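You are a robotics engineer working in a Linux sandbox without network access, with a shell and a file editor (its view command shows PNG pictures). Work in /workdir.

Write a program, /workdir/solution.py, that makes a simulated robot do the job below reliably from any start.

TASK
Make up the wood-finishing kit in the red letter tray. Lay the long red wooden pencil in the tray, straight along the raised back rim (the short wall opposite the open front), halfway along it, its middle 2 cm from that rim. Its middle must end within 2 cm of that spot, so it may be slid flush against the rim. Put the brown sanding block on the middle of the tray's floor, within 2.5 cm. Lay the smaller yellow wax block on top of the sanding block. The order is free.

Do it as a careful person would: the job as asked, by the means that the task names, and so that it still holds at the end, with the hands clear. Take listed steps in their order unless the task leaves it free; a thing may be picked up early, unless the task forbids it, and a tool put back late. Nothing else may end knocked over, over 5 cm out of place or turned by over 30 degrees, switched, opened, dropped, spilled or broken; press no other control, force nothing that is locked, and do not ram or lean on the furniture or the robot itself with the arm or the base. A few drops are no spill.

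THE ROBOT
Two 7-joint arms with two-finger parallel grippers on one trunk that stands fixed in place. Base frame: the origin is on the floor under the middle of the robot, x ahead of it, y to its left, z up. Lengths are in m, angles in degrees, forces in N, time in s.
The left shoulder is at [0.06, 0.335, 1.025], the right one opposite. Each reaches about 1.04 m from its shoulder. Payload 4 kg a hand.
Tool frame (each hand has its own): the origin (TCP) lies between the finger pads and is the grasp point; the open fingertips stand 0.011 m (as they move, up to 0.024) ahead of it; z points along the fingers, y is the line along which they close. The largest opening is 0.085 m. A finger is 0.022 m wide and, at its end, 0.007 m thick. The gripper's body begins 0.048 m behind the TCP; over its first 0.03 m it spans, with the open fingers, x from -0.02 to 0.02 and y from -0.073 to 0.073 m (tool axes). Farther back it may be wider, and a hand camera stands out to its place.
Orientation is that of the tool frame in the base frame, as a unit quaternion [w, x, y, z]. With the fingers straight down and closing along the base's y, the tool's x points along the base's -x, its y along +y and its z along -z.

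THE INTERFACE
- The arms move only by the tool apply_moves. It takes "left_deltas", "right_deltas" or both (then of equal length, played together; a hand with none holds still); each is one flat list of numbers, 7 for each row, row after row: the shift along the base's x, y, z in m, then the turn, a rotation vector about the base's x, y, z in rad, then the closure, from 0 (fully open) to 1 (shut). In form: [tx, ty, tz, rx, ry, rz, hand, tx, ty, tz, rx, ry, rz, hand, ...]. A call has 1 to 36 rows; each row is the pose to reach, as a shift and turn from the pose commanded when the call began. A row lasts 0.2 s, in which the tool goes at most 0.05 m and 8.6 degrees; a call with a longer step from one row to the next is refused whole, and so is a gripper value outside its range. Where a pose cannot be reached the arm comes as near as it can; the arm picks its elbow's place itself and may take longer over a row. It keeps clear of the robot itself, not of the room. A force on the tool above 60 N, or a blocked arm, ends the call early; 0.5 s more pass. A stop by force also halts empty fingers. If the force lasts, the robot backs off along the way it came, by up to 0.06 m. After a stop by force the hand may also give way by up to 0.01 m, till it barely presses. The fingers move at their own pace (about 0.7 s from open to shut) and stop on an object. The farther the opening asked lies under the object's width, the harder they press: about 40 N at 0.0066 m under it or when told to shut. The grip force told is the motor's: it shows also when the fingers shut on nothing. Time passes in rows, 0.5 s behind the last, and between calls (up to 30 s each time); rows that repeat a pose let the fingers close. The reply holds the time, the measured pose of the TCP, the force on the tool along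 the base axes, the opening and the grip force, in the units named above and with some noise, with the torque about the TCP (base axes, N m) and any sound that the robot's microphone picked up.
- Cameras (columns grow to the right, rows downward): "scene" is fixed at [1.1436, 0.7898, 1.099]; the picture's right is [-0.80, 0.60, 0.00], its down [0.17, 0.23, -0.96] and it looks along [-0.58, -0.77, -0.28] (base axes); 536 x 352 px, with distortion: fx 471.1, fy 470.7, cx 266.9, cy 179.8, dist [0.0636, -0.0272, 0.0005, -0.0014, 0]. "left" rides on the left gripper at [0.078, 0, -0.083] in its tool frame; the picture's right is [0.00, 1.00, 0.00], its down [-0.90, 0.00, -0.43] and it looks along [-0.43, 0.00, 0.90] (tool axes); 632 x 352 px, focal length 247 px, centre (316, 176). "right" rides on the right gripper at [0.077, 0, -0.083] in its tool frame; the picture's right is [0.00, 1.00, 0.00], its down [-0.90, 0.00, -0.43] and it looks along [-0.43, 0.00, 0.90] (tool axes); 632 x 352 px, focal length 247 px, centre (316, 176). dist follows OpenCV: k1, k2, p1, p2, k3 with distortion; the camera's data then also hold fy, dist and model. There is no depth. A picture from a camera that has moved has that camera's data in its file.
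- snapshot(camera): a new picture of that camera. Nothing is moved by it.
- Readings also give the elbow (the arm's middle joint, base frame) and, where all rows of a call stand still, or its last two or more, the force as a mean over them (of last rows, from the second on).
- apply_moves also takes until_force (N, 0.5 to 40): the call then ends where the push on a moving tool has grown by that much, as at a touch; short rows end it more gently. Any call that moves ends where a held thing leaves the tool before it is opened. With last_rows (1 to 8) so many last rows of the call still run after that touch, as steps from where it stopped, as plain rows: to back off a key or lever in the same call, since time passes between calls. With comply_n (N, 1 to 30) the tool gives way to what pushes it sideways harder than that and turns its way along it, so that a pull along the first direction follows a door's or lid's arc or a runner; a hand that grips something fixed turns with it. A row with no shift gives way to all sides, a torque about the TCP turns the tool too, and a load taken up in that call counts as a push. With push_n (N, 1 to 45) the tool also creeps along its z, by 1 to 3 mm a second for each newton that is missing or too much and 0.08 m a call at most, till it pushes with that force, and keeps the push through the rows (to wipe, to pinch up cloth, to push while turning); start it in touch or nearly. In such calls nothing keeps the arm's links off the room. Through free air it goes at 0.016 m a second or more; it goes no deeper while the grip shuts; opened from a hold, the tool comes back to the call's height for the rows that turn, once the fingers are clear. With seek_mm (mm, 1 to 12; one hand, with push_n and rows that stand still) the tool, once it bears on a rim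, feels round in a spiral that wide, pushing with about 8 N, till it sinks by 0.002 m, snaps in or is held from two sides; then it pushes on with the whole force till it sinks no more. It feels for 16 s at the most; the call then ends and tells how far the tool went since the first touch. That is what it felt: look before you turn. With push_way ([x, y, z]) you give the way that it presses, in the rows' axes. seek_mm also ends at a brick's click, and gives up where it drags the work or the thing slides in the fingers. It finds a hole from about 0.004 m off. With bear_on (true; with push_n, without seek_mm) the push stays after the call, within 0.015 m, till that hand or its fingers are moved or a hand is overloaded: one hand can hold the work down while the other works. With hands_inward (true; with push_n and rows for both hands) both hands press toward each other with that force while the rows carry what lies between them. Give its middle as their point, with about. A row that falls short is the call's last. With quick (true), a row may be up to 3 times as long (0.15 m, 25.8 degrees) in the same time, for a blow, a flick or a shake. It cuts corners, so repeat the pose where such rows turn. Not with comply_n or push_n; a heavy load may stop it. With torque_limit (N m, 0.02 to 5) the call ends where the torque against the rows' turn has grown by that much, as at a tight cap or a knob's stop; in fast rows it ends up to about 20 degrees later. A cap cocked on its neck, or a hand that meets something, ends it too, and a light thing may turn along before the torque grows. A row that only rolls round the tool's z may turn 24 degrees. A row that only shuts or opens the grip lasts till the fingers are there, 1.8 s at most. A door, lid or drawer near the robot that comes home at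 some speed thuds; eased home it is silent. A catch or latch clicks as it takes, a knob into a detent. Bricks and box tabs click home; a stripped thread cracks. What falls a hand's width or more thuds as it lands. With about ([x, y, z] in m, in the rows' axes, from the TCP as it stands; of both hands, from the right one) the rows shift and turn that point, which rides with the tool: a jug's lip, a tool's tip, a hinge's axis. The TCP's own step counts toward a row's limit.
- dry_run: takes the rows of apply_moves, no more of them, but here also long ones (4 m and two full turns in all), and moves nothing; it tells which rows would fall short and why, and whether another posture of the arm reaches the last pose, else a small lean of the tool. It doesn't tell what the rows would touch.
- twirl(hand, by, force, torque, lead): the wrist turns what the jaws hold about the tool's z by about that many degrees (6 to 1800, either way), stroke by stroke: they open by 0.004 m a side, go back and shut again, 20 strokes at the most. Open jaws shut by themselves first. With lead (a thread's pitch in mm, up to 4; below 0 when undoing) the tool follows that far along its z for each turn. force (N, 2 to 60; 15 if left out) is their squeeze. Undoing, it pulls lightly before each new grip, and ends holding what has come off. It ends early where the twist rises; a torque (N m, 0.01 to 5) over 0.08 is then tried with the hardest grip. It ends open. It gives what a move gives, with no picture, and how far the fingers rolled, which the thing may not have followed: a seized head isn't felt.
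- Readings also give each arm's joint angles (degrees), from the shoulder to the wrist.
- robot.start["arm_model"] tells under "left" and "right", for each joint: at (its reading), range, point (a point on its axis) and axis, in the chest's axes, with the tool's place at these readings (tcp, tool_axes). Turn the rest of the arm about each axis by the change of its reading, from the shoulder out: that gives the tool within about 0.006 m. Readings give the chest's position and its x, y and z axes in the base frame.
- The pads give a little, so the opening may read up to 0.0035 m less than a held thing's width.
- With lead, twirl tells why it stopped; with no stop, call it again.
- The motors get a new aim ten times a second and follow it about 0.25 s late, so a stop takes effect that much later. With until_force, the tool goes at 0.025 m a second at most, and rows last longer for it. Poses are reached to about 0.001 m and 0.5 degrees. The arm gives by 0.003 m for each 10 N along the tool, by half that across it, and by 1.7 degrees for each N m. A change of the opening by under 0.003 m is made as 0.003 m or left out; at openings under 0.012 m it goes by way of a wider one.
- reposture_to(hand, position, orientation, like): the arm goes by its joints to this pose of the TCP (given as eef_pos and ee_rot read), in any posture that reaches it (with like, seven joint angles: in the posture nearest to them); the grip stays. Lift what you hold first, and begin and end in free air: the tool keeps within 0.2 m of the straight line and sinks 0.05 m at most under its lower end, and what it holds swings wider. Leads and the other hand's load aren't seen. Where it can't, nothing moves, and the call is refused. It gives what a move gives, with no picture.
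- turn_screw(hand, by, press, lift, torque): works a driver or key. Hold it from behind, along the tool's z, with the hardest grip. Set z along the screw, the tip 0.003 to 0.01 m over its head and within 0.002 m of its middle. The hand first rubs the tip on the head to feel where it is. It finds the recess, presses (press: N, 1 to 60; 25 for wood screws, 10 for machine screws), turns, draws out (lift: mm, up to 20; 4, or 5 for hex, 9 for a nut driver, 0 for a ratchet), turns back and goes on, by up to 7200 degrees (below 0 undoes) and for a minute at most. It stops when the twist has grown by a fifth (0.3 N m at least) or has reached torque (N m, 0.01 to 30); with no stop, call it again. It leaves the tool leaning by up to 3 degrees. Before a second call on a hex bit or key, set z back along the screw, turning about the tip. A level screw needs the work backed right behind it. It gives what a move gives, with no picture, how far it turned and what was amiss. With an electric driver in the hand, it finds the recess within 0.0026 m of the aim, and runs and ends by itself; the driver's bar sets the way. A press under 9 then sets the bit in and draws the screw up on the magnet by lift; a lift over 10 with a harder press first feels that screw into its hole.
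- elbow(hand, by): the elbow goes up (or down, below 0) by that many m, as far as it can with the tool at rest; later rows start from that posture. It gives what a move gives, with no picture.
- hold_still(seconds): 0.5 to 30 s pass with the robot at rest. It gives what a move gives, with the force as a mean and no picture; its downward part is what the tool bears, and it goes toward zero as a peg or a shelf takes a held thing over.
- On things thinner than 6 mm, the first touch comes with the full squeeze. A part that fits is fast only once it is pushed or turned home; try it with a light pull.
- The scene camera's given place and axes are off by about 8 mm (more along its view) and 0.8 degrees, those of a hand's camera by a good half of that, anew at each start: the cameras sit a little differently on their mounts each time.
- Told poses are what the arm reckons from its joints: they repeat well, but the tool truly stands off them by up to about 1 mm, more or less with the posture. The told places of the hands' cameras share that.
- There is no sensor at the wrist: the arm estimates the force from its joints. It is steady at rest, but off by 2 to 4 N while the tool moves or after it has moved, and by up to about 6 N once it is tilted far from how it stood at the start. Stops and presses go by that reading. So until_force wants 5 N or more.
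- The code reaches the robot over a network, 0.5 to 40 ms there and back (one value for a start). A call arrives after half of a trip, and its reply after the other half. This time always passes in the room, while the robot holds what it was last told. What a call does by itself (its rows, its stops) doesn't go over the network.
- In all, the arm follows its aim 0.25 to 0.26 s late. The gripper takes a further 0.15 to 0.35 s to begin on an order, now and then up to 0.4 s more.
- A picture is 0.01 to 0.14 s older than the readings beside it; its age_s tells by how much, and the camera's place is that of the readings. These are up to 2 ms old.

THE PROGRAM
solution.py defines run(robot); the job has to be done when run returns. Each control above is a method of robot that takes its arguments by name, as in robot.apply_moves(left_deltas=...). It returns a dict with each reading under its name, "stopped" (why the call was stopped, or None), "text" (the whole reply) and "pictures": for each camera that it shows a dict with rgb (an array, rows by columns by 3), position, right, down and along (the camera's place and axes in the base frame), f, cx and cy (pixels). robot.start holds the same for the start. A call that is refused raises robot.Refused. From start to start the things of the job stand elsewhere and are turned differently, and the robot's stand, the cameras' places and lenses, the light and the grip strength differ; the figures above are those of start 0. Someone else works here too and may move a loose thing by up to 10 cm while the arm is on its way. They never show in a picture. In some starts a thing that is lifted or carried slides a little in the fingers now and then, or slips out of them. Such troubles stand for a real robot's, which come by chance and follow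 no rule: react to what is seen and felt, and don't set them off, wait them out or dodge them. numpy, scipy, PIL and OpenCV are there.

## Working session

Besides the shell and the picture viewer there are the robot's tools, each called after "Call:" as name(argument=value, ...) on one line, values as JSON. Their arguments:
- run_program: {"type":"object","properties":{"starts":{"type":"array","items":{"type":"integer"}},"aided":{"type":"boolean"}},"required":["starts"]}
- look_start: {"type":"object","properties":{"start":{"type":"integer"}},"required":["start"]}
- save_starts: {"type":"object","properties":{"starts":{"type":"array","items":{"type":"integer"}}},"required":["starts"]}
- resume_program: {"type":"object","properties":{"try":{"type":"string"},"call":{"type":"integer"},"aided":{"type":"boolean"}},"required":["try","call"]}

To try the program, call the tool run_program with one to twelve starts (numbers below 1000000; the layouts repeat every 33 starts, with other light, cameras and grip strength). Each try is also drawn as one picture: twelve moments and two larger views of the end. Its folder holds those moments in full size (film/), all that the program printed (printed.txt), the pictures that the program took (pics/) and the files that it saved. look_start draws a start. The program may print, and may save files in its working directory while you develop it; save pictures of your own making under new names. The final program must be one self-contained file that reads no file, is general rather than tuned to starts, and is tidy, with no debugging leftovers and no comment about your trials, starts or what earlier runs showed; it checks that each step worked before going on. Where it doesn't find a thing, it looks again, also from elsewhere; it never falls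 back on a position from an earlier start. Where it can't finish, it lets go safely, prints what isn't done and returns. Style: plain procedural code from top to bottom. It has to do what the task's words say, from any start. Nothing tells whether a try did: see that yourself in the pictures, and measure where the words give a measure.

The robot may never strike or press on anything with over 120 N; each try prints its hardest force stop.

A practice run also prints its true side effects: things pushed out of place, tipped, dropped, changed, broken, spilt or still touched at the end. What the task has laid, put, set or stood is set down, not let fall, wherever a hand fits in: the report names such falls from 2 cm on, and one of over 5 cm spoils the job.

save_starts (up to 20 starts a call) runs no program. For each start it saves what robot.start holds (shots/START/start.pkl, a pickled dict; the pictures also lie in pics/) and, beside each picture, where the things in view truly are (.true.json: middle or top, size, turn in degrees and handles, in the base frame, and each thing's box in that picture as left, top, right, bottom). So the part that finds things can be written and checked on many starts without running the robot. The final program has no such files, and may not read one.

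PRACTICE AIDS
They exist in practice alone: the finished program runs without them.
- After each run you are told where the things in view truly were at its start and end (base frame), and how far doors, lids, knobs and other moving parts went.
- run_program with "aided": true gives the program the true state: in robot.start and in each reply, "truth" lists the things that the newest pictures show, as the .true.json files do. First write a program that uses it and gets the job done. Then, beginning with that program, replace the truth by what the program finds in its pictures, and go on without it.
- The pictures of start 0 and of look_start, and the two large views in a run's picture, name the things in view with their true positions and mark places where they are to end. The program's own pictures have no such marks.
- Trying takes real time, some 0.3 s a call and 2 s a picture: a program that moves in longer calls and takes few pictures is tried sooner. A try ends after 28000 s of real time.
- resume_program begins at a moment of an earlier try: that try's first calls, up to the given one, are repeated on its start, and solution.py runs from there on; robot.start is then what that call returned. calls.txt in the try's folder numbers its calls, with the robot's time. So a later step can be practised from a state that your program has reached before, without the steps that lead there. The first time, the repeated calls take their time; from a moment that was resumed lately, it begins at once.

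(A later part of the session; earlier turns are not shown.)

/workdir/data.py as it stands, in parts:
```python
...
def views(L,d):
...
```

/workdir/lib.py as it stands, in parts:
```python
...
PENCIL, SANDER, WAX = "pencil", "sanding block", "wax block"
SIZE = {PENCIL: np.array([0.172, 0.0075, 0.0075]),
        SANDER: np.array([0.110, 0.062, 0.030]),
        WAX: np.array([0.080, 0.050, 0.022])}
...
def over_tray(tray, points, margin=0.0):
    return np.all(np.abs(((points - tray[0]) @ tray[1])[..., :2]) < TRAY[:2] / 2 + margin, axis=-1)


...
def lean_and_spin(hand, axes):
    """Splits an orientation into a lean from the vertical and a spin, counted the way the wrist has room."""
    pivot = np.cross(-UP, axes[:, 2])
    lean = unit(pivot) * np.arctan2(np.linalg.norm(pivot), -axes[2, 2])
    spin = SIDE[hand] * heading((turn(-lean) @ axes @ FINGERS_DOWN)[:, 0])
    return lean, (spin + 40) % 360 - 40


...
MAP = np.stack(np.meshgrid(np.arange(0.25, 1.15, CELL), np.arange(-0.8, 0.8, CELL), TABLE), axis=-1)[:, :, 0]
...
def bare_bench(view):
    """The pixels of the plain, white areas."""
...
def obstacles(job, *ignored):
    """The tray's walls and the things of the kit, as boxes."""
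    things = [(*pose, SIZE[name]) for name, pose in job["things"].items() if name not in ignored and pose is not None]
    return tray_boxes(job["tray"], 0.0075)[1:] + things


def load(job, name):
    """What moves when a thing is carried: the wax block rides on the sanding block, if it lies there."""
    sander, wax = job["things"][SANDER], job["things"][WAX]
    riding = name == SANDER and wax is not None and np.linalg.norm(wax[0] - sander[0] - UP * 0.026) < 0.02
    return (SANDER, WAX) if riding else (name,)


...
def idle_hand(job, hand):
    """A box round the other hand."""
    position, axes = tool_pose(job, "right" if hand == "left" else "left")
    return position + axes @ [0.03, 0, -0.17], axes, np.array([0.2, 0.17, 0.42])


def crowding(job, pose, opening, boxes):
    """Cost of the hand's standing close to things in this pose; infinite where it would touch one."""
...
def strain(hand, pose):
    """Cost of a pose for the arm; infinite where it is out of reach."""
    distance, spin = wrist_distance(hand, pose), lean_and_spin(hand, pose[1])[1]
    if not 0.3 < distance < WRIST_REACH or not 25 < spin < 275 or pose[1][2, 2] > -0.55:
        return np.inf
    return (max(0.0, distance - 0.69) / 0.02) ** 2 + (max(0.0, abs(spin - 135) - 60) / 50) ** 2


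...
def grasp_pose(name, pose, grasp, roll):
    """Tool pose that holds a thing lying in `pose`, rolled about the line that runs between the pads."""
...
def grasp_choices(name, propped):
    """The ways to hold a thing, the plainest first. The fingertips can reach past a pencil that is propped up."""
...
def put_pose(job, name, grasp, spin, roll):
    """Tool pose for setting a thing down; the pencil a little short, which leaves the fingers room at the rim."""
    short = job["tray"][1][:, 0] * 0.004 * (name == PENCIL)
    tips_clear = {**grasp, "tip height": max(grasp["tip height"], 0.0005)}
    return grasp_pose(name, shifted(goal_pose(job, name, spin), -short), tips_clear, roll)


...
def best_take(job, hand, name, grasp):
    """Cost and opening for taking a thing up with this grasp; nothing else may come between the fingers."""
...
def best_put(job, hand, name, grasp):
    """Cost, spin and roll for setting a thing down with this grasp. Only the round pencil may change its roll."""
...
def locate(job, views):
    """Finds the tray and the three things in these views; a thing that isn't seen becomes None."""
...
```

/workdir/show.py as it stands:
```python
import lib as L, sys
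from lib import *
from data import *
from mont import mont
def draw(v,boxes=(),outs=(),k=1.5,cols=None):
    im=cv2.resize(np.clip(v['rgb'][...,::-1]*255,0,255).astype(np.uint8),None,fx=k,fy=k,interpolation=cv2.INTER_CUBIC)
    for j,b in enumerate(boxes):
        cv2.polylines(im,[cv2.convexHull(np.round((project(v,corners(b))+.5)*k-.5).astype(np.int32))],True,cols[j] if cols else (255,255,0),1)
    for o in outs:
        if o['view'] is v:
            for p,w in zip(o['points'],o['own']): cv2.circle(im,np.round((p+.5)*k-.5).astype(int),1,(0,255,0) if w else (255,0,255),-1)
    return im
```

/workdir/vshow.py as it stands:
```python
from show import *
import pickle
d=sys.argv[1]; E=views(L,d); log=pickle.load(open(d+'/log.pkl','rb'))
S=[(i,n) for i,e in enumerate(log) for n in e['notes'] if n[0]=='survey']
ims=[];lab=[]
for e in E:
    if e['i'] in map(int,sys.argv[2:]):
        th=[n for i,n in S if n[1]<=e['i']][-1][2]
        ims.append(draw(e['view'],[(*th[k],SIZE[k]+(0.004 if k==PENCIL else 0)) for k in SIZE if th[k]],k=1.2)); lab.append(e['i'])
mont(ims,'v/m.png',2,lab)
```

Call:
run_program(starts=[43,50,51,52,53,54,55,57], aided=true)

```text
start 43: the program ran to its end; ended at 284 s after 123 calls; force stops 0; side effects: none; picture: runs/014_start43/film.png
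truly, at the start (base frame, m): pencil middle [0.674, 0.385, 0.744], turned -90.0 degrees; offcut tray top [0.71, 0.03, 0.744], turned -90.0 degrees; sanding block middle [0.623, -0.203, 0.755], turned -90.0 degrees; beeswax block middle [0.743, 0.444, 0.751], turned 77.0 degrees; letter tray middle [0.71, 0.03, 0.772], turned -90.0 degrees
truly, at the end (base frame, m): pencil middle [0.855, 0.028, 0.748], turned -91.0 degrees; offcut tray top [0.711, 0.03, 0.744], turned -90.0 degrees; sanding block middle [0.71, 0.031, 0.759], turned 180.0 degrees; beeswax block middle [0.711, 0.031, 0.785], turned -180.0 degrees; grey spacer middle [0.838, 0.234, 0.748], turned -90.0 degrees; letter tray middle [0.711, 0.03, 0.772], turned -90.0 degrees
truly, parts that move: amber laser shield slides from 0 (shut) to 165 (open) mm: 165 at the start, 165 to 165 on the way, 165 at the end
The kit is made up.

start 50: the program ran to its end; ended at 329 s after 138 calls; force stops 0; side effects: none; picture: runs/014_start50/film.png
truly, at the start (base frame, m): pencil middle [0.738, 0.25, 0.744], turned -90.0 degrees; offcut tray top [0.76, -0.02, 0.744], turned -90.0 degrees; sanding block middle [0.634, -0.314, 0.755], turned -90.0 degrees; beeswax block middle [0.689, 0.408, 0.751], turned 14.0 degrees
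truly, at the end (base frame, m): pencil middle [0.91, -0.021, 0.748], turned -90.0 degrees; offcut tray top [0.76, -0.02, 0.744], turned -90.0 degrees; sanding block middle [0.761, -0.021, 0.759], turned 180.0 degrees; beeswax block middle [0.762, -0.021, 0.785], turned 0.0 degrees; grey spacer middle [0.888, 0.184, 0.748], turned -90.0 degrees; letter tray middle [0.76, -0.02, 0.772], turned -90.0 degrees
The kit is made up.

start 51: the program ran to its end; ended at 341 s after 138 calls; force stops 0; side effects: none; picture: runs/014_start51/film.png
truly, at the start (base frame, m): pencil middle [0.582, 0.345, 0.744], turned -90.0 degrees; offcut tray top [0.71, -0.02, 0.744], turned -90.0 degrees; sanding block middle [0.529, -0.218, 0.755], turned -90.0 degrees; beeswax block middle [0.666, 0.313, 0.751], turned -163.0 degrees; letter tray middle [0.71, -0.02, 0.772], turned -90.0 degrees
truly, at the end (base frame, m): pencil middle [0.857, -0.024, 0.748], turned -90.0 degrees; offcut tray top [0.711, -0.02, 0.744], turned -90.0 degrees; sanding block middle [0.71, -0.023, 0.759], turned 179.0 degrees; beeswax block middle [0.71, -0.024, 0.785], turned 179.0 degrees; grey spacer middle [0.838, 0.184, 0.748], turned -90.0 degrees; letter tray middle [0.711, -0.02, 0.772], turned -90.0 degrees
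truly, parts that move: amber laser shield slides from 0 (shut) to 165 (open) mm: 165 at the start, 165 to 165 on the way, 165 at the end
The kit is made up.

start 52: the program ran to its end; ended at 377 s after 154 calls; force stops 0; side effects: none; picture: runs/014_start52/film.png
truly, at the start (base frame, m): pencil middle [0.625, 0.302, 0.744], turned -90.0 degrees; offcut tray top [0.76, -0.02, 0.744], turned -90.0 degrees; sanding block middle [0.759, -0.284, 0.755], turned -90.0 degrees; beeswax block middle [0.792, 0.377, 0.751], turned -49.0 degrees; letter tray middle [0.76, -0.02, 0.772], turned -90.0 degrees
truly, at the end (base frame, m): pencil middle [0.91, -0.021, 0.748], turned -89.0 degrees; offcut tray top [0.761, -0.02, 0.744], turned -90.0 degrees; sanding block middle [0.762, -0.02, 0.759], turned -180.0 degrees; beeswax block middle [0.761, -0.019, 0.785], turned 0.0 degrees; grey spacer middle [0.888, 0.184, 0.748], turned -90.0 degrees; letter tray middle [0.761, -0.02, 0.772], turned -90.0 degrees
truly, parts that move: amber laser shield slides from 0 (shut) to 165 (open) mm: 165 at the start, 165 to 165 on the way, 165 at the end
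The kit is made up.

start 53: the program ran to its end; ended at 327 s after 135 calls; force stops 0; side effects: none; picture: runs/014_start53/film.png
truly, at the start (base frame, m): pencil middle [0.676, 0.364, 0.744], turned -90.0 degrees; offcut tray top [0.71, -0.02, 0.744], turned -90.0 degrees; sanding block middle [0.586, -0.309, 0.755], turned -90.0 degrees; beeswax block middle [0.647, 0.183, 0.751], turned -9.0 degrees; letter tray middle [0.71, -0.02, 0.772], turned -90.0 degrees
truly, at the end (base frame, m): pencil middle [0.857, -0.019, 0.748], turned -91.0 degrees; offcut tray top [0.711, -0.02, 0.744], turned -90.0 degrees; sanding block middle [0.71, -0.021, 0.759], turned 180.0 degrees; beeswax block middle [0.709, -0.022, 0.785], turned 0.0 degrees; grey spacer middle [0.838, 0.184, 0.748], turned -90.0 degrees; letter tray middle [0.711, -0.02, 0.772], turned -90.0 degrees
truly, parts that move: amber laser shield slides from 0 (shut) to 165 (open) mm: 165 at the start, 165 to 165 on the way, 165 at the end
The kit is made up.

start 54: the program ran to its end; ended at 311 s after 136 calls; force stops 0; side effects: none; picture: runs/014_start54/film.png
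truly, at the start (base frame, m): pencil middle [0.737, 0.338, 0.744], turned -90.0 degrees; offcut tray top [0.76, -0.02, 0.744], turned -90.0 degrees; sanding block middle [0.771, -0.277, 0.755], turned -90.0 degrees; beeswax block middle [0.606, 0.253, 0.751], turned -63.0 degrees; grey spacer middle [0.888, 0.183, 0.748], turned -90.0 degrees
truly, at the end (base frame, m): pencil middle [0.906, -0.021, 0.748], turned -89.0 degrees; offcut tray top [0.761, -0.021, 0.744], turned -90.0 degrees; sanding block middle [0.761, -0.021, 0.759], turned -179.0 degrees; beeswax block middle [0.76, -0.023, 0.785], turned 1.0 degrees; grey spacer middle [0.888, 0.183, 0.748], turned -90.0 degrees; letter tray middle [0.761, -0.021, 0.772], turned -90.0 degrees
truly, parts that move: amber laser shield slides from 0 (shut) to 165 (open) mm: 165 at the start, 165 to 165 on the way, 165 at the end
The kit is made up.

start 55: the program ran to its end; ended at 409 s after 165 calls; force stops 0; side effects: none; picture: runs/014_start55/film.png
truly, at the start (base frame, m): pencil middle [0.648, 0.335, 0.744], turned -90.0 degrees; offcut tray top [0.76, -0.02, 0.744], turned -90.0 degrees; sanding block middle [0.645, -0.274, 0.755], turned -90.0 degrees; beeswax block middle [0.807, 0.42, 0.751], turned -128.0 degrees; letter tray middle [0.76, -0.02, 0.772], turned -90.0 degrees; grey spacer middle [0.888, 0.183, 0.748], turned -90.0 degrees
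truly, at the end (base frame, m): pencil middle [0.911, -0.019, 0.748], turned -90.0 degrees; offcut tray top [0.765, -0.02, 0.744], turned -90.0 degrees; sanding block middle [0.766, -0.022, 0.759], turned 180.0 degrees; beeswax block middle [0.766, -0.022, 0.785], turned 180.0 degrees; grey spacer middle [0.888, 0.183, 0.748], turned -90.0 degrees; letter tray middle [0.765, -0.02, 0.772], turned -90.0 degrees
truly, parts that move: amber laser shield slides from 0 (shut) to 165 (open) mm: 165 at the start, 165 to 165 on the way, 165 at the end
The kit is made up.

start 57: the program ran to its end; ended at 407 s after 171 calls; force stops 0; side effects: none; picture: runs/014_start57/film.png
truly, at the start (base frame, m): pencil middle [0.605, 0.368, 0.744], turned -90.0 degrees; offcut tray top [0.66, -0.02, 0.744], turned -90.0 degrees; sanding block middle [0.532, -0.299, 0.755], turned -90.0 degrees; beeswax block middle [0.677, 0.306, 0.751], turned -7.0 degrees; letter tray middle [0.66, -0.02, 0.772], turned -90.0 degrees; grey spacer middle [0.788, 0.183, 0.748], turned -90.0 degrees; filter plug middle [0.72, -0.341, 0.628], turned 0.0 degrees
truly, at the end (base frame, m): pencil middle [0.809, -0.022, 0.748], turned -90.0 degrees; offcut tray top [0.66, -0.02, 0.744], turned -90.0 degrees; sanding block middle [0.661, -0.021, 0.759], turned 180.0 degrees; beeswax block middle [0.661, -0.021, 0.785], turned 0.0 degrees; grey spacer middle [0.788, 0.183, 0.748], turned -90.0 degrees; letter tray middle [0.66, -0.02, 0.772], turned -90.0 degrees
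truly, parts that move: amber laser shield slides from 0 (shut) to 165 (open) mm: 165 at the start, 165 to 165 on the way, 165 at the end; laser power switch turns from -12 (shut) to 12 (open) degrees: 12 at the start, 12 to 12 on the way, 12 at the end
The kit is made up.
```

```bash
cd /workdir && python tr.py -q runs/014_* | grep -v "TEST DROP\|kit is" | cut -c1-200
```

```text
runs/014_start43
  => OK P 5 1 S 1 W 1
runs/014_start50
  85 sanding block: can't be grasped where it lies; slid it
  => OK P 1 0 S 1 W 1
runs/014_start51
  48 survey(40)  !p err[ 1 -5  5] a0 t25 m2.2
  116 wax block: can't be grasped where it lies; slid it
  => OK P 5 0 S 3 W 1
runs/014_start52
  68 sanding block: it no longer lies where it was seen
  132 wax block: can't be grasped where it lies; slid it
  => OK P 1 1 S 1 W 1
runs/014_start53
  82 sanding block: it couldn't be carried to its place and was put back
  => OK P 3 1 S 1 W 1
runs/014_start54
  83 sanding block: it no longer lies where it was seen
  => OK P 4 1 S 0 W 2
runs/014_start55
  56 pencil: the fingers didn't close on it
  71 pencil: can't be grasped where it lies; slid it
  80 pencil: can't be grasped where it lies; could not slide it
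  112 sanding block: can't be grasped where it lies; slid it
  => OK P 3 0 S 2 W 0
runs/014_start57
  68 sanding block: it no longer lies where it was seen
  101 sanding block: can't be grasped where it lies; slid it
  => OK P 2 0 S 1 W 0
```

Call:
run_program(starts=[58,59,60,61,62,63,64,65,77,89], aided=true)

```text
start 58: the program ran to its end; ended at 367 s after 159 calls; force stops 0; side effects: none; picture: runs/015_start58/film.png
truly, at the start (base frame, m): pencil middle [0.57, 0.263, 0.744], turned -90.0 degrees; offcut tray top [0.66, -0.02, 0.744], turned -90.0 degrees; sanding block middle [0.597, -0.261, 0.755], turned -90.0 degrees; beeswax block middle [0.635, 0.318, 0.751], turned -10.0 degrees; letter tray middle [0.66, -0.02, 0.772], turned -90.0 degrees; grey spacer middle [0.788, 0.183, 0.748], turned -90.0 degrees; metal card middle [0.819, 0.141, 0.743], turned -90.0 degrees
truly, at the end (base frame, m): pencil middle [0.807, -0.02, 0.748], turned -90.0 degrees; offcut tray top [0.661, -0.02, 0.744], turned -90.0 degrees; sanding block middle [0.663, -0.022, 0.759], turned -179.0 degrees; beeswax block middle [0.663, -0.023, 0.785], turned 0.0 degrees; grey spacer middle [0.788, 0.183, 0.748], turned -90.0 degrees; letter tray middle [0.661, -0.02, 0.772], turned -90.0 degrees
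truly, parts that move: amber laser shield slides from 0 (shut) to 165 (open) mm: 165 at the start, 165 to 165 on the way, 165 at the end
The kit is made up.

start 59: the program ran to its end; ended at 319 s after 130 calls; force stops 0; side effects: none; picture: runs/015_start59/film.png
truly, at the start (base frame, m): pencil middle [0.623, 0.442, 0.744], turned -90.0 degrees; offcut tray top [0.71, 0.03, 0.744], turned -90.0 degrees; sanding block middle [0.733, -0.166, 0.755], turned -90.0 degrees; beeswax block middle [0.579, 0.289, 0.751], turned 61.0 degrees; letter tray middle [0.71, 0.03, 0.772], turned -90.0 degrees
truly, at the end (base frame, m): pencil middle [0.857, 0.028, 0.748], turned -91.0 degrees; offcut tray top [0.711, 0.03, 0.744], turned -90.0 degrees; sanding block middle [0.712, 0.029, 0.759], turned 180.0 degrees; beeswax block middle [0.714, 0.03, 0.785], turned -180.0 degrees; grey spacer middle [0.838, 0.234, 0.748], turned -90.0 degrees; letter tray middle [0.711, 0.03, 0.772], turned -90.0 degrees
truly, parts that move: amber laser shield slides from 0 (shut) to 165 (open) mm: 165 at the start, 165 to 165 on the way, 165 at the end
The kit is made up.

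start 60: the program ran to its end; ended at 448 s after 191 calls; force stops 0; side effects: none; picture: runs/015_start60/film.png
truly, at the start (base frame, m): pencil middle [0.657, 0.208, 0.744], turned -90.0 degrees; offcut tray top [0.76, -0.07, 0.744], turned -90.0 degrees; sanding block middle [0.613, -0.287, 0.755], turned -90.0 degrees; beeswax block middle [0.746, 0.358, 0.751], turned 25.0 degrees; letter tray middle [0.76, -0.07, 0.772], turned -90.0 degrees
truly, at the end (base frame, m): pencil middle [0.909, -0.065, 0.748], turned -90.0 degrees; offcut tray top [0.762, -0.069, 0.744], turned -90.0 degrees; sanding block middle [0.762, -0.069, 0.759], turned 179.0 degrees; beeswax block middle [0.761, -0.067, 0.785], turned -1.0 degrees; grey spacer middle [0.888, 0.133, 0.748], turned -90.0 degrees; letter tray middle [0.762, -0.069, 0.772], turned -90.0 degrees
The kit is made up.

start 61: the program ran to its end; ended at 409 s after 176 calls; force stops 0; side effects: none; picture: runs/015_start61/film.png
truly, at the start (base frame, m): pencil middle [0.596, 0.266, 0.744], turned -90.0 degrees; offcut tray top [0.71, 0.03, 0.744], turned -90.0 degrees; sanding block middle [0.669, -0.193, 0.755], turned -90.0 degrees; beeswax block middle [0.77, 0.221, 0.751], turned -118.0 degrees; letter tray middle [0.71, 0.03, 0.772], turned -90.0 degrees; grey spacer middle [0.838, 0.234, 0.748], turned -90.0 degrees
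truly, at the end (base frame, m): pencil middle [0.858, 0.025, 0.748], turned -89.0 degrees; offcut tray top [0.711, 0.03, 0.744], turned -90.0 degrees; sanding block middle [0.711, 0.028, 0.759], turned 180.0 degrees; beeswax block middle [0.712, 0.026, 0.785], turned 180.0 degrees; grey spacer middle [0.838, 0.234, 0.748], turned -90.0 degrees; letter tray middle [0.711, 0.03, 0.772], turned -90.0 degrees
truly, parts that move: amber laser shield slides from 0 (shut) to 165 (open) mm: 165 at the start, 165 to 165 on the way, 165 at the end; laser stop button slides from 0 (shut) to 5 (open) mm: 0 at the start, 0 to 0 on the way, 0 at the end
The kit is made up.

start 62: the program ran to its end; ended at 302 s after 124 calls; force stops 0; side effects: none; picture: runs/015_start62/film.png
truly, at the start (base frame, m): pencil middle [0.566, 0.342, 0.744], turned -90.0 degrees; offcut tray top [0.66, -0.02, 0.744], turned -90.0 degrees; sanding block middle [0.482, -0.232, 0.755], turned -90.0 degrees; beeswax block middle [0.642, 0.357, 0.751], turned 92.0 degrees; letter tray middle [0.66, -0.02, 0.772], turned -90.0 degrees
truly, at the end (base frame, m): pencil middle [0.81, -0.02, 0.748], turned -90.0 degrees; offcut tray top [0.661, -0.02, 0.744], turned -90.0 degrees; sanding block middle [0.662, -0.021, 0.759], turned -180.0 degrees; beeswax block middle [0.661, -0.021, 0.785], turned -180.0 degrees; grey spacer middle [0.788, 0.183, 0.748], turned -90.0 degrees; letter tray middle [0.661, -0.02, 0.772], turned -90.0 degrees
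truly, parts that move: amber laser shield slides from 0 (shut) to 165 (open) mm: 165 at the start, 165 to 165 on the way, 165 at the end; laser stop button slides from 0 (shut) to 5 (open) mm: 0 at the start, 0 to 0 on the way, 0 at the end
The kit is made up.

start 63: the program ran to its end; ended at 360 s after 151 calls; force stops 0; side effects: none; picture: runs/015_start63/film.png
truly, at the start (base frame, m): pencil middle [0.64, 0.269, 0.744], turned -90.0 degrees; offcut tray top [0.71, -0.07, 0.744], turned -90.0 degrees; sanding block middle [0.723, -0.329, 0.755], turned -90.0 degrees; beeswax block middle [0.719, 0.31, 0.751], turned -83.0 degrees; letter tray middle [0.71, -0.07, 0.772], turned -90.0 degrees; grey spacer middle [0.838, 0.134, 0.748], turned -90.0 degrees
truly, at the end (base frame, m): pencil middle [0.857, -0.069, 0.748], turned -90.0 degrees; offcut tray top [0.711, -0.07, 0.744], turned -90.0 degrees; sanding block middle [0.71, -0.071, 0.759], turned -179.0 degrees; beeswax block middle [0.709, -0.072, 0.785], turned 1.0 degrees; grey spacer middle [0.838, 0.134, 0.748], turned -90.0 degrees; letter tray middle [0.711, -0.07, 0.772], turned -90.0 degrees
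truly, parts that move: amber laser shield slides from 0 (shut) to 165 (open) mm: 165 at the start, 165 to 165 on the way, 165 at the end
The kit is made up.

start 64: the program ran to its end; ended at 346 s after 141 calls; force stops 0; side effects: none; picture: runs/015_start64/film.png
truly, at the start (base frame, m): pencil middle [0.561, 0.285, 0.744], turned -90.0 degrees; offcut tray top [0.71, -0.02, 0.744], turned -90.0 degrees; sanding block middle [0.618, -0.222, 0.755], turned -90.0 degrees; beeswax block middle [0.654, 0.175, 0.751], turned 139.0 degrees
truly, at the end (base frame, m): pencil middle [0.859, -0.018, 0.748], turned -90.0 degrees; offcut tray top [0.711, -0.021, 0.744], turned -90.0 degrees; sanding block middle [0.711, -0.021, 0.759], turned -180.0 degrees; beeswax block middle [0.71, -0.022, 0.785], turned 179.0 degrees; grey spacer middle [0.838, 0.184, 0.748], turned -90.0 degrees; letter tray middle [0.711, -0.021, 0.772], turned -90.0 degrees
The kit is made up.

start 65: the program ran to its end; ended at 355 s after 151 calls; force stops 0; side effects: none; picture: runs/015_start65/film.png
truly, at the start (base frame, m): pencil middle [0.632, 0.388, 0.744], turned -90.0 degrees; offcut tray top [0.71, -0.02, 0.744], turned -90.0 degrees; sanding block middle [0.715, -0.227, 0.755], turned -90.0 degrees; beeswax block middle [0.561, 0.378, 0.751], turned -119.0 degrees; letter tray middle [0.71, -0.02, 0.772], turned -90.0 degrees
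truly, at the end (base frame, m): pencil middle [0.856, -0.022, 0.748], turned -89.0 degrees; offcut tray top [0.711, -0.02, 0.744], turned -90.0 degrees; sanding block middle [0.71, -0.022, 0.759], turned 180.0 degrees; beeswax block middle [0.714, -0.021, 0.785], turned 0.0 degrees; grey spacer middle [0.838, 0.183, 0.748], turned -90.0 degrees; letter tray middle [0.711, -0.02, 0.772], turned -90.0 degrees
truly, parts that move: amber laser shield slides from 0 (shut) to 165 (open) mm: 165 at the start, 165 to 165 on the way, 165 at the end
The kit is made up.

start 77: the program ran to its end; ended at 278 s after 102 calls; force stops 0; side effects: offcut tray was pushed out of place; offcut tray was dropped, not set down; picture: runs/015_start77/film.png
truly, at the start (base frame, m): pencil middle [0.633, 0.236, 0.744], turned -90.0 degrees; offcut tray top [0.735, -0.059, 0.744], turned 88.0 degrees; sanding block middle [0.829, -0.299, 0.755], turned -90.0 degrees; beeswax block middle [0.762, 0.385, 0.751], turned -126.0 degrees; letter tray middle [0.735, -0.059, 0.772], turned 88.0 degrees
truly, at the end (base frame, m): pencil middle [0.632, 0.087, 0.744], turned 175.0 degrees; offcut tray top [0.334, 0.406, 0.004], turned 162.0 degrees; sanding block middle [0.829, -0.299, 0.755], turned -90.0 degrees; beeswax block middle [0.762, 0.385, 0.751], turned -126.0 degrees
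truly, parts that move: amber laser shield slides from 0 (shut) to 165 (open) mm: 165 at the start, 165 to 165 on the way, 165 at the end
Not in place: pencil, sanding block, wax block

start 89: the program ran to its end; ended at 332 s after 139 calls; force stops 0; side effects: none; picture: runs/015_start89/film.png
truly, at the start (base frame, m): pencil middle [0.606, 0.381, 0.744], turned -90.0 degrees; offcut tray top [0.66, -0.02, 0.744], turned -90.0 degrees; sanding block middle [0.652, -0.304, 0.755], turned -90.0 degrees; beeswax block middle [0.67, 0.156, 0.751], turned 174.0 degrees; letter tray middle [0.66, -0.02, 0.772], turned -90.0 degrees; grey spacer middle [0.788, 0.183, 0.748], turned -90.0 degrees
truly, at the end (base frame, m): pencil middle [0.814, -0.022, 0.748], turned -90.0 degrees; offcut tray top [0.66, -0.02, 0.744], turned -90.0 degrees; sanding block middle [0.663, -0.021, 0.759], turned 180.0 degrees; beeswax block middle [0.665, -0.022, 0.785], turned 180.0 degrees; grey spacer middle [0.788, 0.183, 0.748], turned -90.0 degrees; letter tray middle [0.66, -0.02, 0.772], turned -90.0 degrees
The kit is made up.
```

```bash
cd /workdir && python tr.py runs/015_start77 | cut -c1-200;  python tr.py -q runs/015_start[568]* | grep -v "TEST DROP\|kit is" | cut -c1-200
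```

```text
runs/015_start77
  6 plan l s0 p20 o-30 r0 t0 w32 c15.4
  16 TEST DROP
  18 pencil: it slipped out of the fingers
  27 survey(19)  P@[-101  132    4] y179 t69 !p err[ 257 -169   17] a81 t11 m1.4
  27 plan None
  27 slide [-0.118  0.022] None
  27 slide [0.004 0.02 ] None
  27 pencil: can't be grasped where it lies; could not slide it
  35 survey(28)  !p err[ 269 -150    0] a90 t0 m1.4
  35 plan None
  35 slide [-0.12   0.002] None
  35 slide [ 0.065 -0.001] None
  35 pencil: can't be grasped where it lies; could not slide it
  43 survey(36)  !p err[ 271 -153    0] a90 t0 m1.4
  43 plan None
  43 slide [-0.12   0.002] None
  43 slide [ 0.06  -0.001] None
  43 slide [0.   0.02] None
  43 pencil: can't be grasped where it lies; could not slide it
  51 survey(44)  !p err[ 258 -169   15] a81 t10 m1.4
  51 plan None
  51 slide [-0.118  0.021] None
  51 slide [0.003 0.02 ] None
  51 pencil: can't be grasped where it lies; could not slide it
  59 survey(52)  !p err[ 253 -166   22] a88 t0 m1.3
  59 plan None
  59 slide [-0.12   0.005] None
  59 slide [0.001 0.02 ] None
  59 pencil: can't be grasped where it lies; could not slide it
  67 survey(60)  !p err[ 220 -202   70] a15 t55 m1.5
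  67 plan None
  67 slide [-0.115  0.033] None
  67 slide [0.012 0.043] None
  67 slide [ 0.019 -0.006] None
  67 pencil: can't be grasped where it lies; could not slide it
  75 survey(68)  !p err[ 266 -167    3] a87 t2 m1.4
  75 plan None
  75 slide [-0.12   0.009] ('r', 'sweep', 42)
  81 pencil: can't be grasped where it lies; slid it
  102 survey(82)  P@[ 298 -319    4] y175 t69 !p NONE m0.0 !s NONE m0.0 !w NONE m0.0 T@[334 406   0] y252 t0 !t err[ 400 -464  740] a74 t0 m0.0
  102 Not in place: pencil, sanding block, wax block
  => FAIL P 387 13 S 861 W 687
runs/015_start58
  73 sanding block: it couldn't be carried to its place and was put back
  106 sanding block: can't be grasped where it lies; slid it
  => OK P 3 0 S 3 W 1
runs/015_start59
  => OK P 4 1 S 1 W 2
runs/015_start60
  75 pencil: can't be grasped where it lies; slid it
  90 pencil: can't be grasped where it lies; slid it
  134 wax block: it no longer lies where it was seen
  => OK P 4 0 S 0 W 2
runs/015_start61
  55 pencil: the fingers didn't close on it
  74 pencil: the fingers didn't close on it
  123 sanding block: can't be grasped where it lies; slid it
  => OK P 5 1 S 2 W 2
runs/015_start62
  => OK P 0 0 S 1 W 1
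runs/015_start63
  65 sanding block: it no longer lies where it was seen
  98 sanding block: can't be grasped where it lies; slid it
  => OK P 3 0 S 1 W 1
runs/015_start64
  119 wax block: can't be grasped where it lies; slid it
  => OK P 3 0 S 0 W 1
runs/015_start65
  11 pencil: the fingers met something
  99 sanding block: can't be grasped where it lies; slid it
  => OK P 4 1 S 2 W 4
runs/015_start89
  86 sanding block: can't be grasped where it lies; slid it
  => OK P 5 0 S 3 W 2
```

View /workdir/runs/015_start77/film.png

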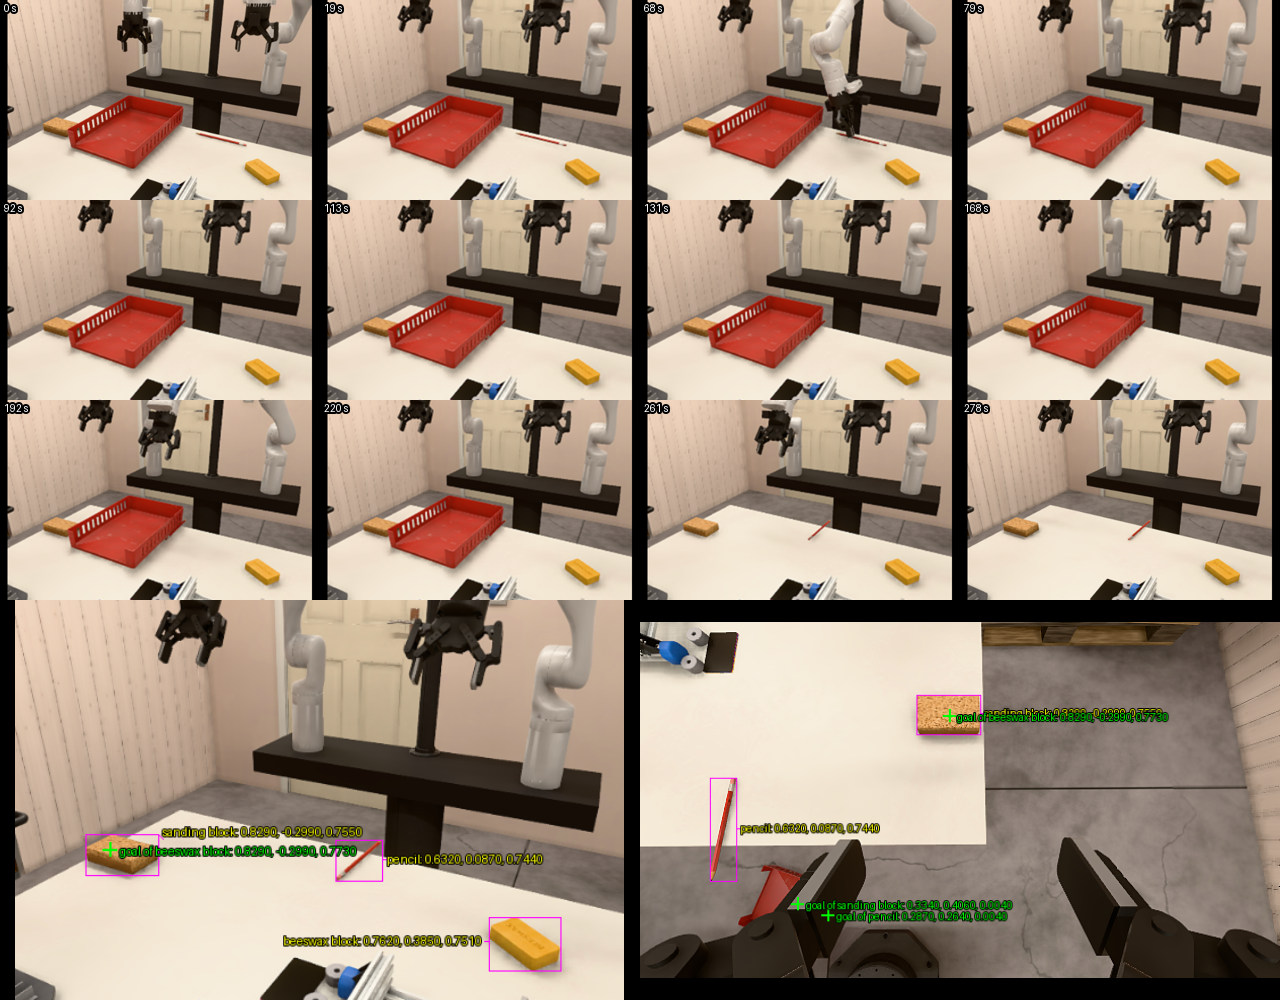

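```bash
cd /workdir && python vshow.py runs/015_start77 20 21 23 26
```

```text
(no output)
```

View /workdir/v/m.png

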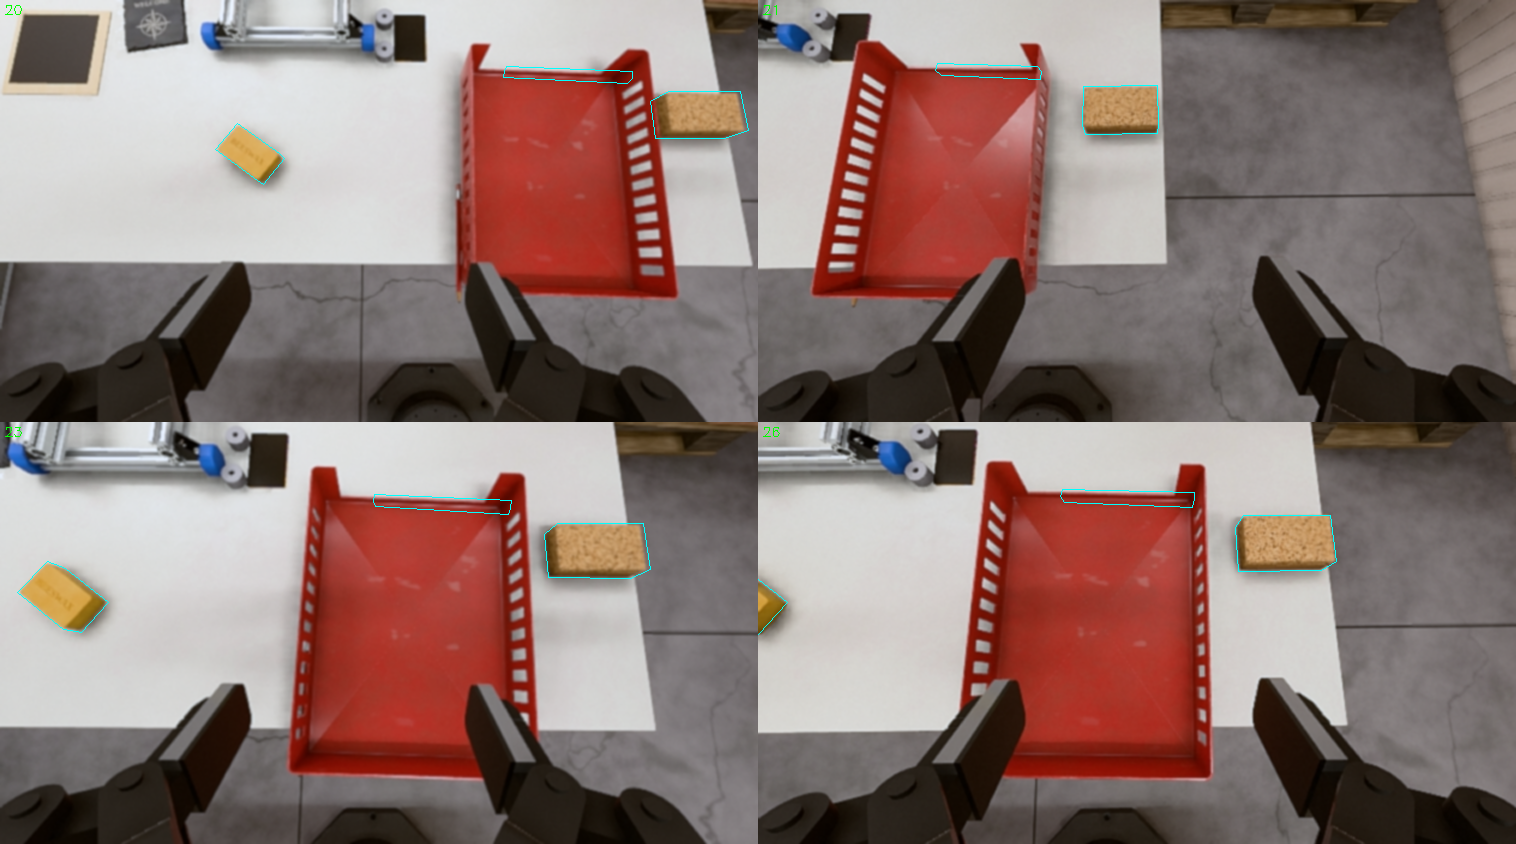

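```bash
cd /workdir && cat data.py | head -50; cat > q.py <<'E'
import lib as L, pickle,sys
from lib import *
from data import *
d='runs/015_start77'; E=views(L,d); log=pickle.load(open(d+'/log.pkl','rb'))
job={'tray':None,'things':dict.fromkeys(SIZE),'readings':log[6]}
locate(job,[e['view'] for e in E if e['i'] in (5,6)])
print(job['things'][PENCIL])
p=[n for n in log[6]['notes'] if n[0]=='plan'][0][2]; print(p, lean_and_spin('left',p['put'][1]))
for g in grasp_choices(PENCIL,False)[:4]+[p]:
    print({k:g[k] for k in ('spin','pitch','offset','roll','cost')},best_take(job,'left',PENCIL,g),best_put(job,'left',PENCIL,g), lean_and_spin('left',grasp_pose(PENCIL,job['things'][PENCIL],g,0)[1])[1])
E
python q.py
```

```text
import pickle,json,glob,cv2,numpy as np
NM={'pencil':'pencil','sanding block':'sanding block','beeswax block':'wax block','offcut tray':'tray'}
def shot(i):
    s=pickle.load(open(f'shots/{i}/start.pkl','rb')); T={}
    for f in glob.glob(f'shots/{i}/pics/*.true.json'):
        for t in json.load(open(f))['things']:
            if t['name'] in NM: T[NM[t['name']]]=t
    return s,T
def runlog(d):
    log=pickle.load(open(d+'/log.pkl','rb')); T={}; rd=None; out=[]
    for i,e in enumerate(log):
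        if 'left_eef_pos' in e: rd=e
        for t in e.get('truth',[]):
            if t['name'] in NM: T[NM[t['name']]]=t
        for c,p in e['pictures'].items():
            p=dict(p,rgb=cv2.imdecode(p['rgb'],1)); out.append(dict(i=i,cam=c,pic=p,T=dict(T),rd=rd))
    return out
def proj(p,X):
    d=np.asarray(X)-p['position']; z=d@p['along']
    return np.stack([p['cx']+p['f']*(d@p['right'])/z,p['cy']+p['f']*(d@p['down'])/z],-1)
import os
def tpose(L,t):
    if 'top' in t: return np.array([*t['top'][:2],L.TABLE]),L.turn_about(2,t['yaw']+90)
    return np.array(t['centre']),L.turn_about(2,t['yaw'])
def views(L,d):
    job={'cameras':{}}; E=runlog(d); cf=d+'/cal.pkl'
    cache=pickle.load(open(cf,'rb')) if os.path.exists(cf) else {}
    real=L.calibrate
    def cal(job,h):
        k=(h,len(job['cameras'][h]['finger pictures']))
        if k not in cache: real(job,h); cache[k]=job['cameras'][h]['error']
        job['cameras'][h]['error']=cache[k]
    L.calibrate=cal
    H=[e for e in E if e['cam']!='scene'][:4]; V=[]
    for e in H: job['readings']=e['rd']; V.append(L.make_view(job,e['cam'],e['pic']))
    if 'tilt' not in cache: job['tray']=L.find_tray(V); L.align_cameras(job,V); cache['tilt']={h:job['cameras'][h]['tilt'] for h in L.SIDE}
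    for h in L.SIDE: job['cameras'][h]['tilt']=cache['tilt'][h]
    for e in E:
        job['readings']=e['rd']; e['view']=L.make_view(job,e['cam'],e['pic']); e['P']={n:tpose(L,t) for n,t in e['T'].items()}
    L.calibrate=real; pickle.dump(cache,open(cf,'wb'))
    return E
(array([0.63329134, 0.23695358, 0.74375   ]), array([[-0.0089349 ,  0.99996008,  0.        ],
       [-0.99996008, -0.0089349 ,  0.        ],
       [ 0.        ,  0.        ,  1.        ]]))
{'spin': 0, 'pitch': 20, 'offset': np.float64(-0.03), 'roll': 0, 'tip height': 0.0005, 'width': np.float64(0.0075), 'cost': np.float64(7.25), 'hand': 'left', 'opening': np.float64(0.0315), 'put': (array([ 0.59911987, -0.01640572,  0.77350694]), array([[ 0.11929759, -0.90598198, -0.40615851],
       [-0.94323023,  0.02429931, -0.33124958],
       [ 0.30997552,  0.42261826, -0.85165074]])), 'tilt': -25} (array([-0.34866795,  0.42751588,  0.        ]), np.float64(92.94083056036729))Traceback (most recent call last):
  File "/workdir/q.py", line 10, in <module>
    print({k:g[k] for k in ('spin','pitch','offset','roll','cost')},best_take(job,'left',PENCIL,g),best_put(job,'left',PENCIL,g), lean_and_spin('left',grasp_pose(PENCIL,job['things'][PENCIL],g,0)[1])[1])
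                                                                    ~~~~~~~~~^^^^^^^^^^^^^^^^^^^^^
  File "/workdir/lib.py", line 909, in best_take
    boxes = obstacles(job, name) + [idle_hand(job, hand)]
                                    ~~~~~~~~~^^^^^^^^^^^
  File "/workdir/lib.py", line 813, in idle_hand
    position, axes = tool_pose(job, "right" if hand == "left" else "left")
                     ~~~~~~~~~^^^^^^^^^^^^^^^^^^^^^^^^^^^^^^^^^^^^^^^^^^^^
  File "/workdir/lib.py", line 111, in tool_pose
    w, x, y, z = job["readings"][hand + "_ee_rot"]
                 ~~~~~~~~~~~~~~~^^^^^^^^^^^^^^^^^^
KeyError: 'right_ee_rot'
```

```bash
cd /workdir && sed -i "s/'readings':log\[6\]/'readings':log[2]/" q.py && cat >> q.py <<'E'
g=grasp_choices(PENCIL,False)[0]
for spin in (0,180):
  for roll in range(-50,51,10):
    pose=put_pose(job,PENCIL,g,spin,roll)
    print(spin,roll,round(lean_and_spin('left',pose[1])[1]),strain('left',pose),crowding(job,pose,0.0165,obstacles(job,PENCIL)),crowding(job,pose,0.0165,[idle_hand(job,'left')]))
E
python q.py | tail -27 | sed 's/np.float64//g'
```

```text
{'spin': 0, 'pitch': 0, 'offset': (0.0), 'roll': 0, 'cost': (0.0)} ((9.621053542424086), (0.0155)) ((inf), 0, -50) 269.48806117977335
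{'spin': 180, 'pitch': 0, 'offset': (0.0), 'roll': 0, 'cost': (0.0)} ((7.4016650390954215), (0.0155)) ((inf), 0, -10) 89.48806117977335
{'spin': 0, 'pitch': 0, 'offset': (-0.015), 'roll': 0, 'cost': (0.25)} ((9.681835399580466), (0.0155)) ((inf), 0, -50) 269.48806117977335
{'spin': 0, 'pitch': 0, 'offset': (0.015), 'roll': 0, 'cost': (0.25)} ((9.519750447163524), (0.0155)) ((inf), 0, -50) 269.48806117977335
{'spin': 0, 'pitch': 20, 'offset': (-0.03), 'roll': 0, 'cost': (7.25)} ((2.9930088677355586), (0.0315)) ((5.171389360235546), 180, -25) 269.48806117977335
0 -50 268 2.159518160496712 inf inf
0 -40 268 2.159518160496712 inf inf
0 -30 268 2.159518160496712 inf inf
0 -20 268 2.159518160496712 inf 4.9387463523652215
0 -10 268 2.159518160496712 inf 3.4857858508324675
0 0 268 2.159518160496712 inf 1.9263048682303254
0 10 268 2.813032968365978 inf 0.09492698577414704
0 20 268 inf inf 0.0
0 30 268 inf inf inf
0 40 268 inf inf inf
0 50 268 inf inf inf
180 -50 88 inf inf inf
180 -40 88 inf inf inf
180 -30 88 inf inf inf
180 -20 88 inf inf 0.0
180 -10 88 0.6535148078692656 inf 0.09492698577414704
180 0 88 0.0 inf 1.9263048682303254
180 10 88 0.0 inf 3.4857858508324675
180 20 88 0.0 inf 4.9387463523652215
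180 30 88 0.0 inf inf
180 40 88 0.0 inf inf
180 50 88 0.0 inf inf
```

```bash
cd /workdir && cat > q.py <<'E'
import lib as L, pickle,sys
from lib import *
from data import *
d='runs/015_start77'; E=views(L,d); log=pickle.load(open(d+'/log.pkl','rb'))
job={'tray':None,'things':dict.fromkeys(SIZE),'readings':log[2]}
V=[e['view'] for e in E if e['i'] in (5,6)]
locate(job,V)
im=np.zeros((*MAP.shape[:2],3),np.uint8); im[job['inside edge']>0]=150; im[job['covered']]=(255,0,0); im[job['clear']==0]=(0,0,255)
im[over_tray(job['tray'],MAP)&~over_tray(job['tray'],MAP,-0.005)]=(0,255,0)
im=cv2.resize(im.transpose(1,0,2)[::-1,::-1],(632,352),interpolation=0)
b=[np.hstack([(v['rgb'][...,::-1]*255).clip(0,255).astype(np.uint8),cv2.cvtColor(bare_bench(v)*255,8)]) for v in V]
cv2.imwrite('v/m.png',np.vstack([np.hstack([im,im*0]),*b]))
E
python q.py
```

```text
(no output)
```

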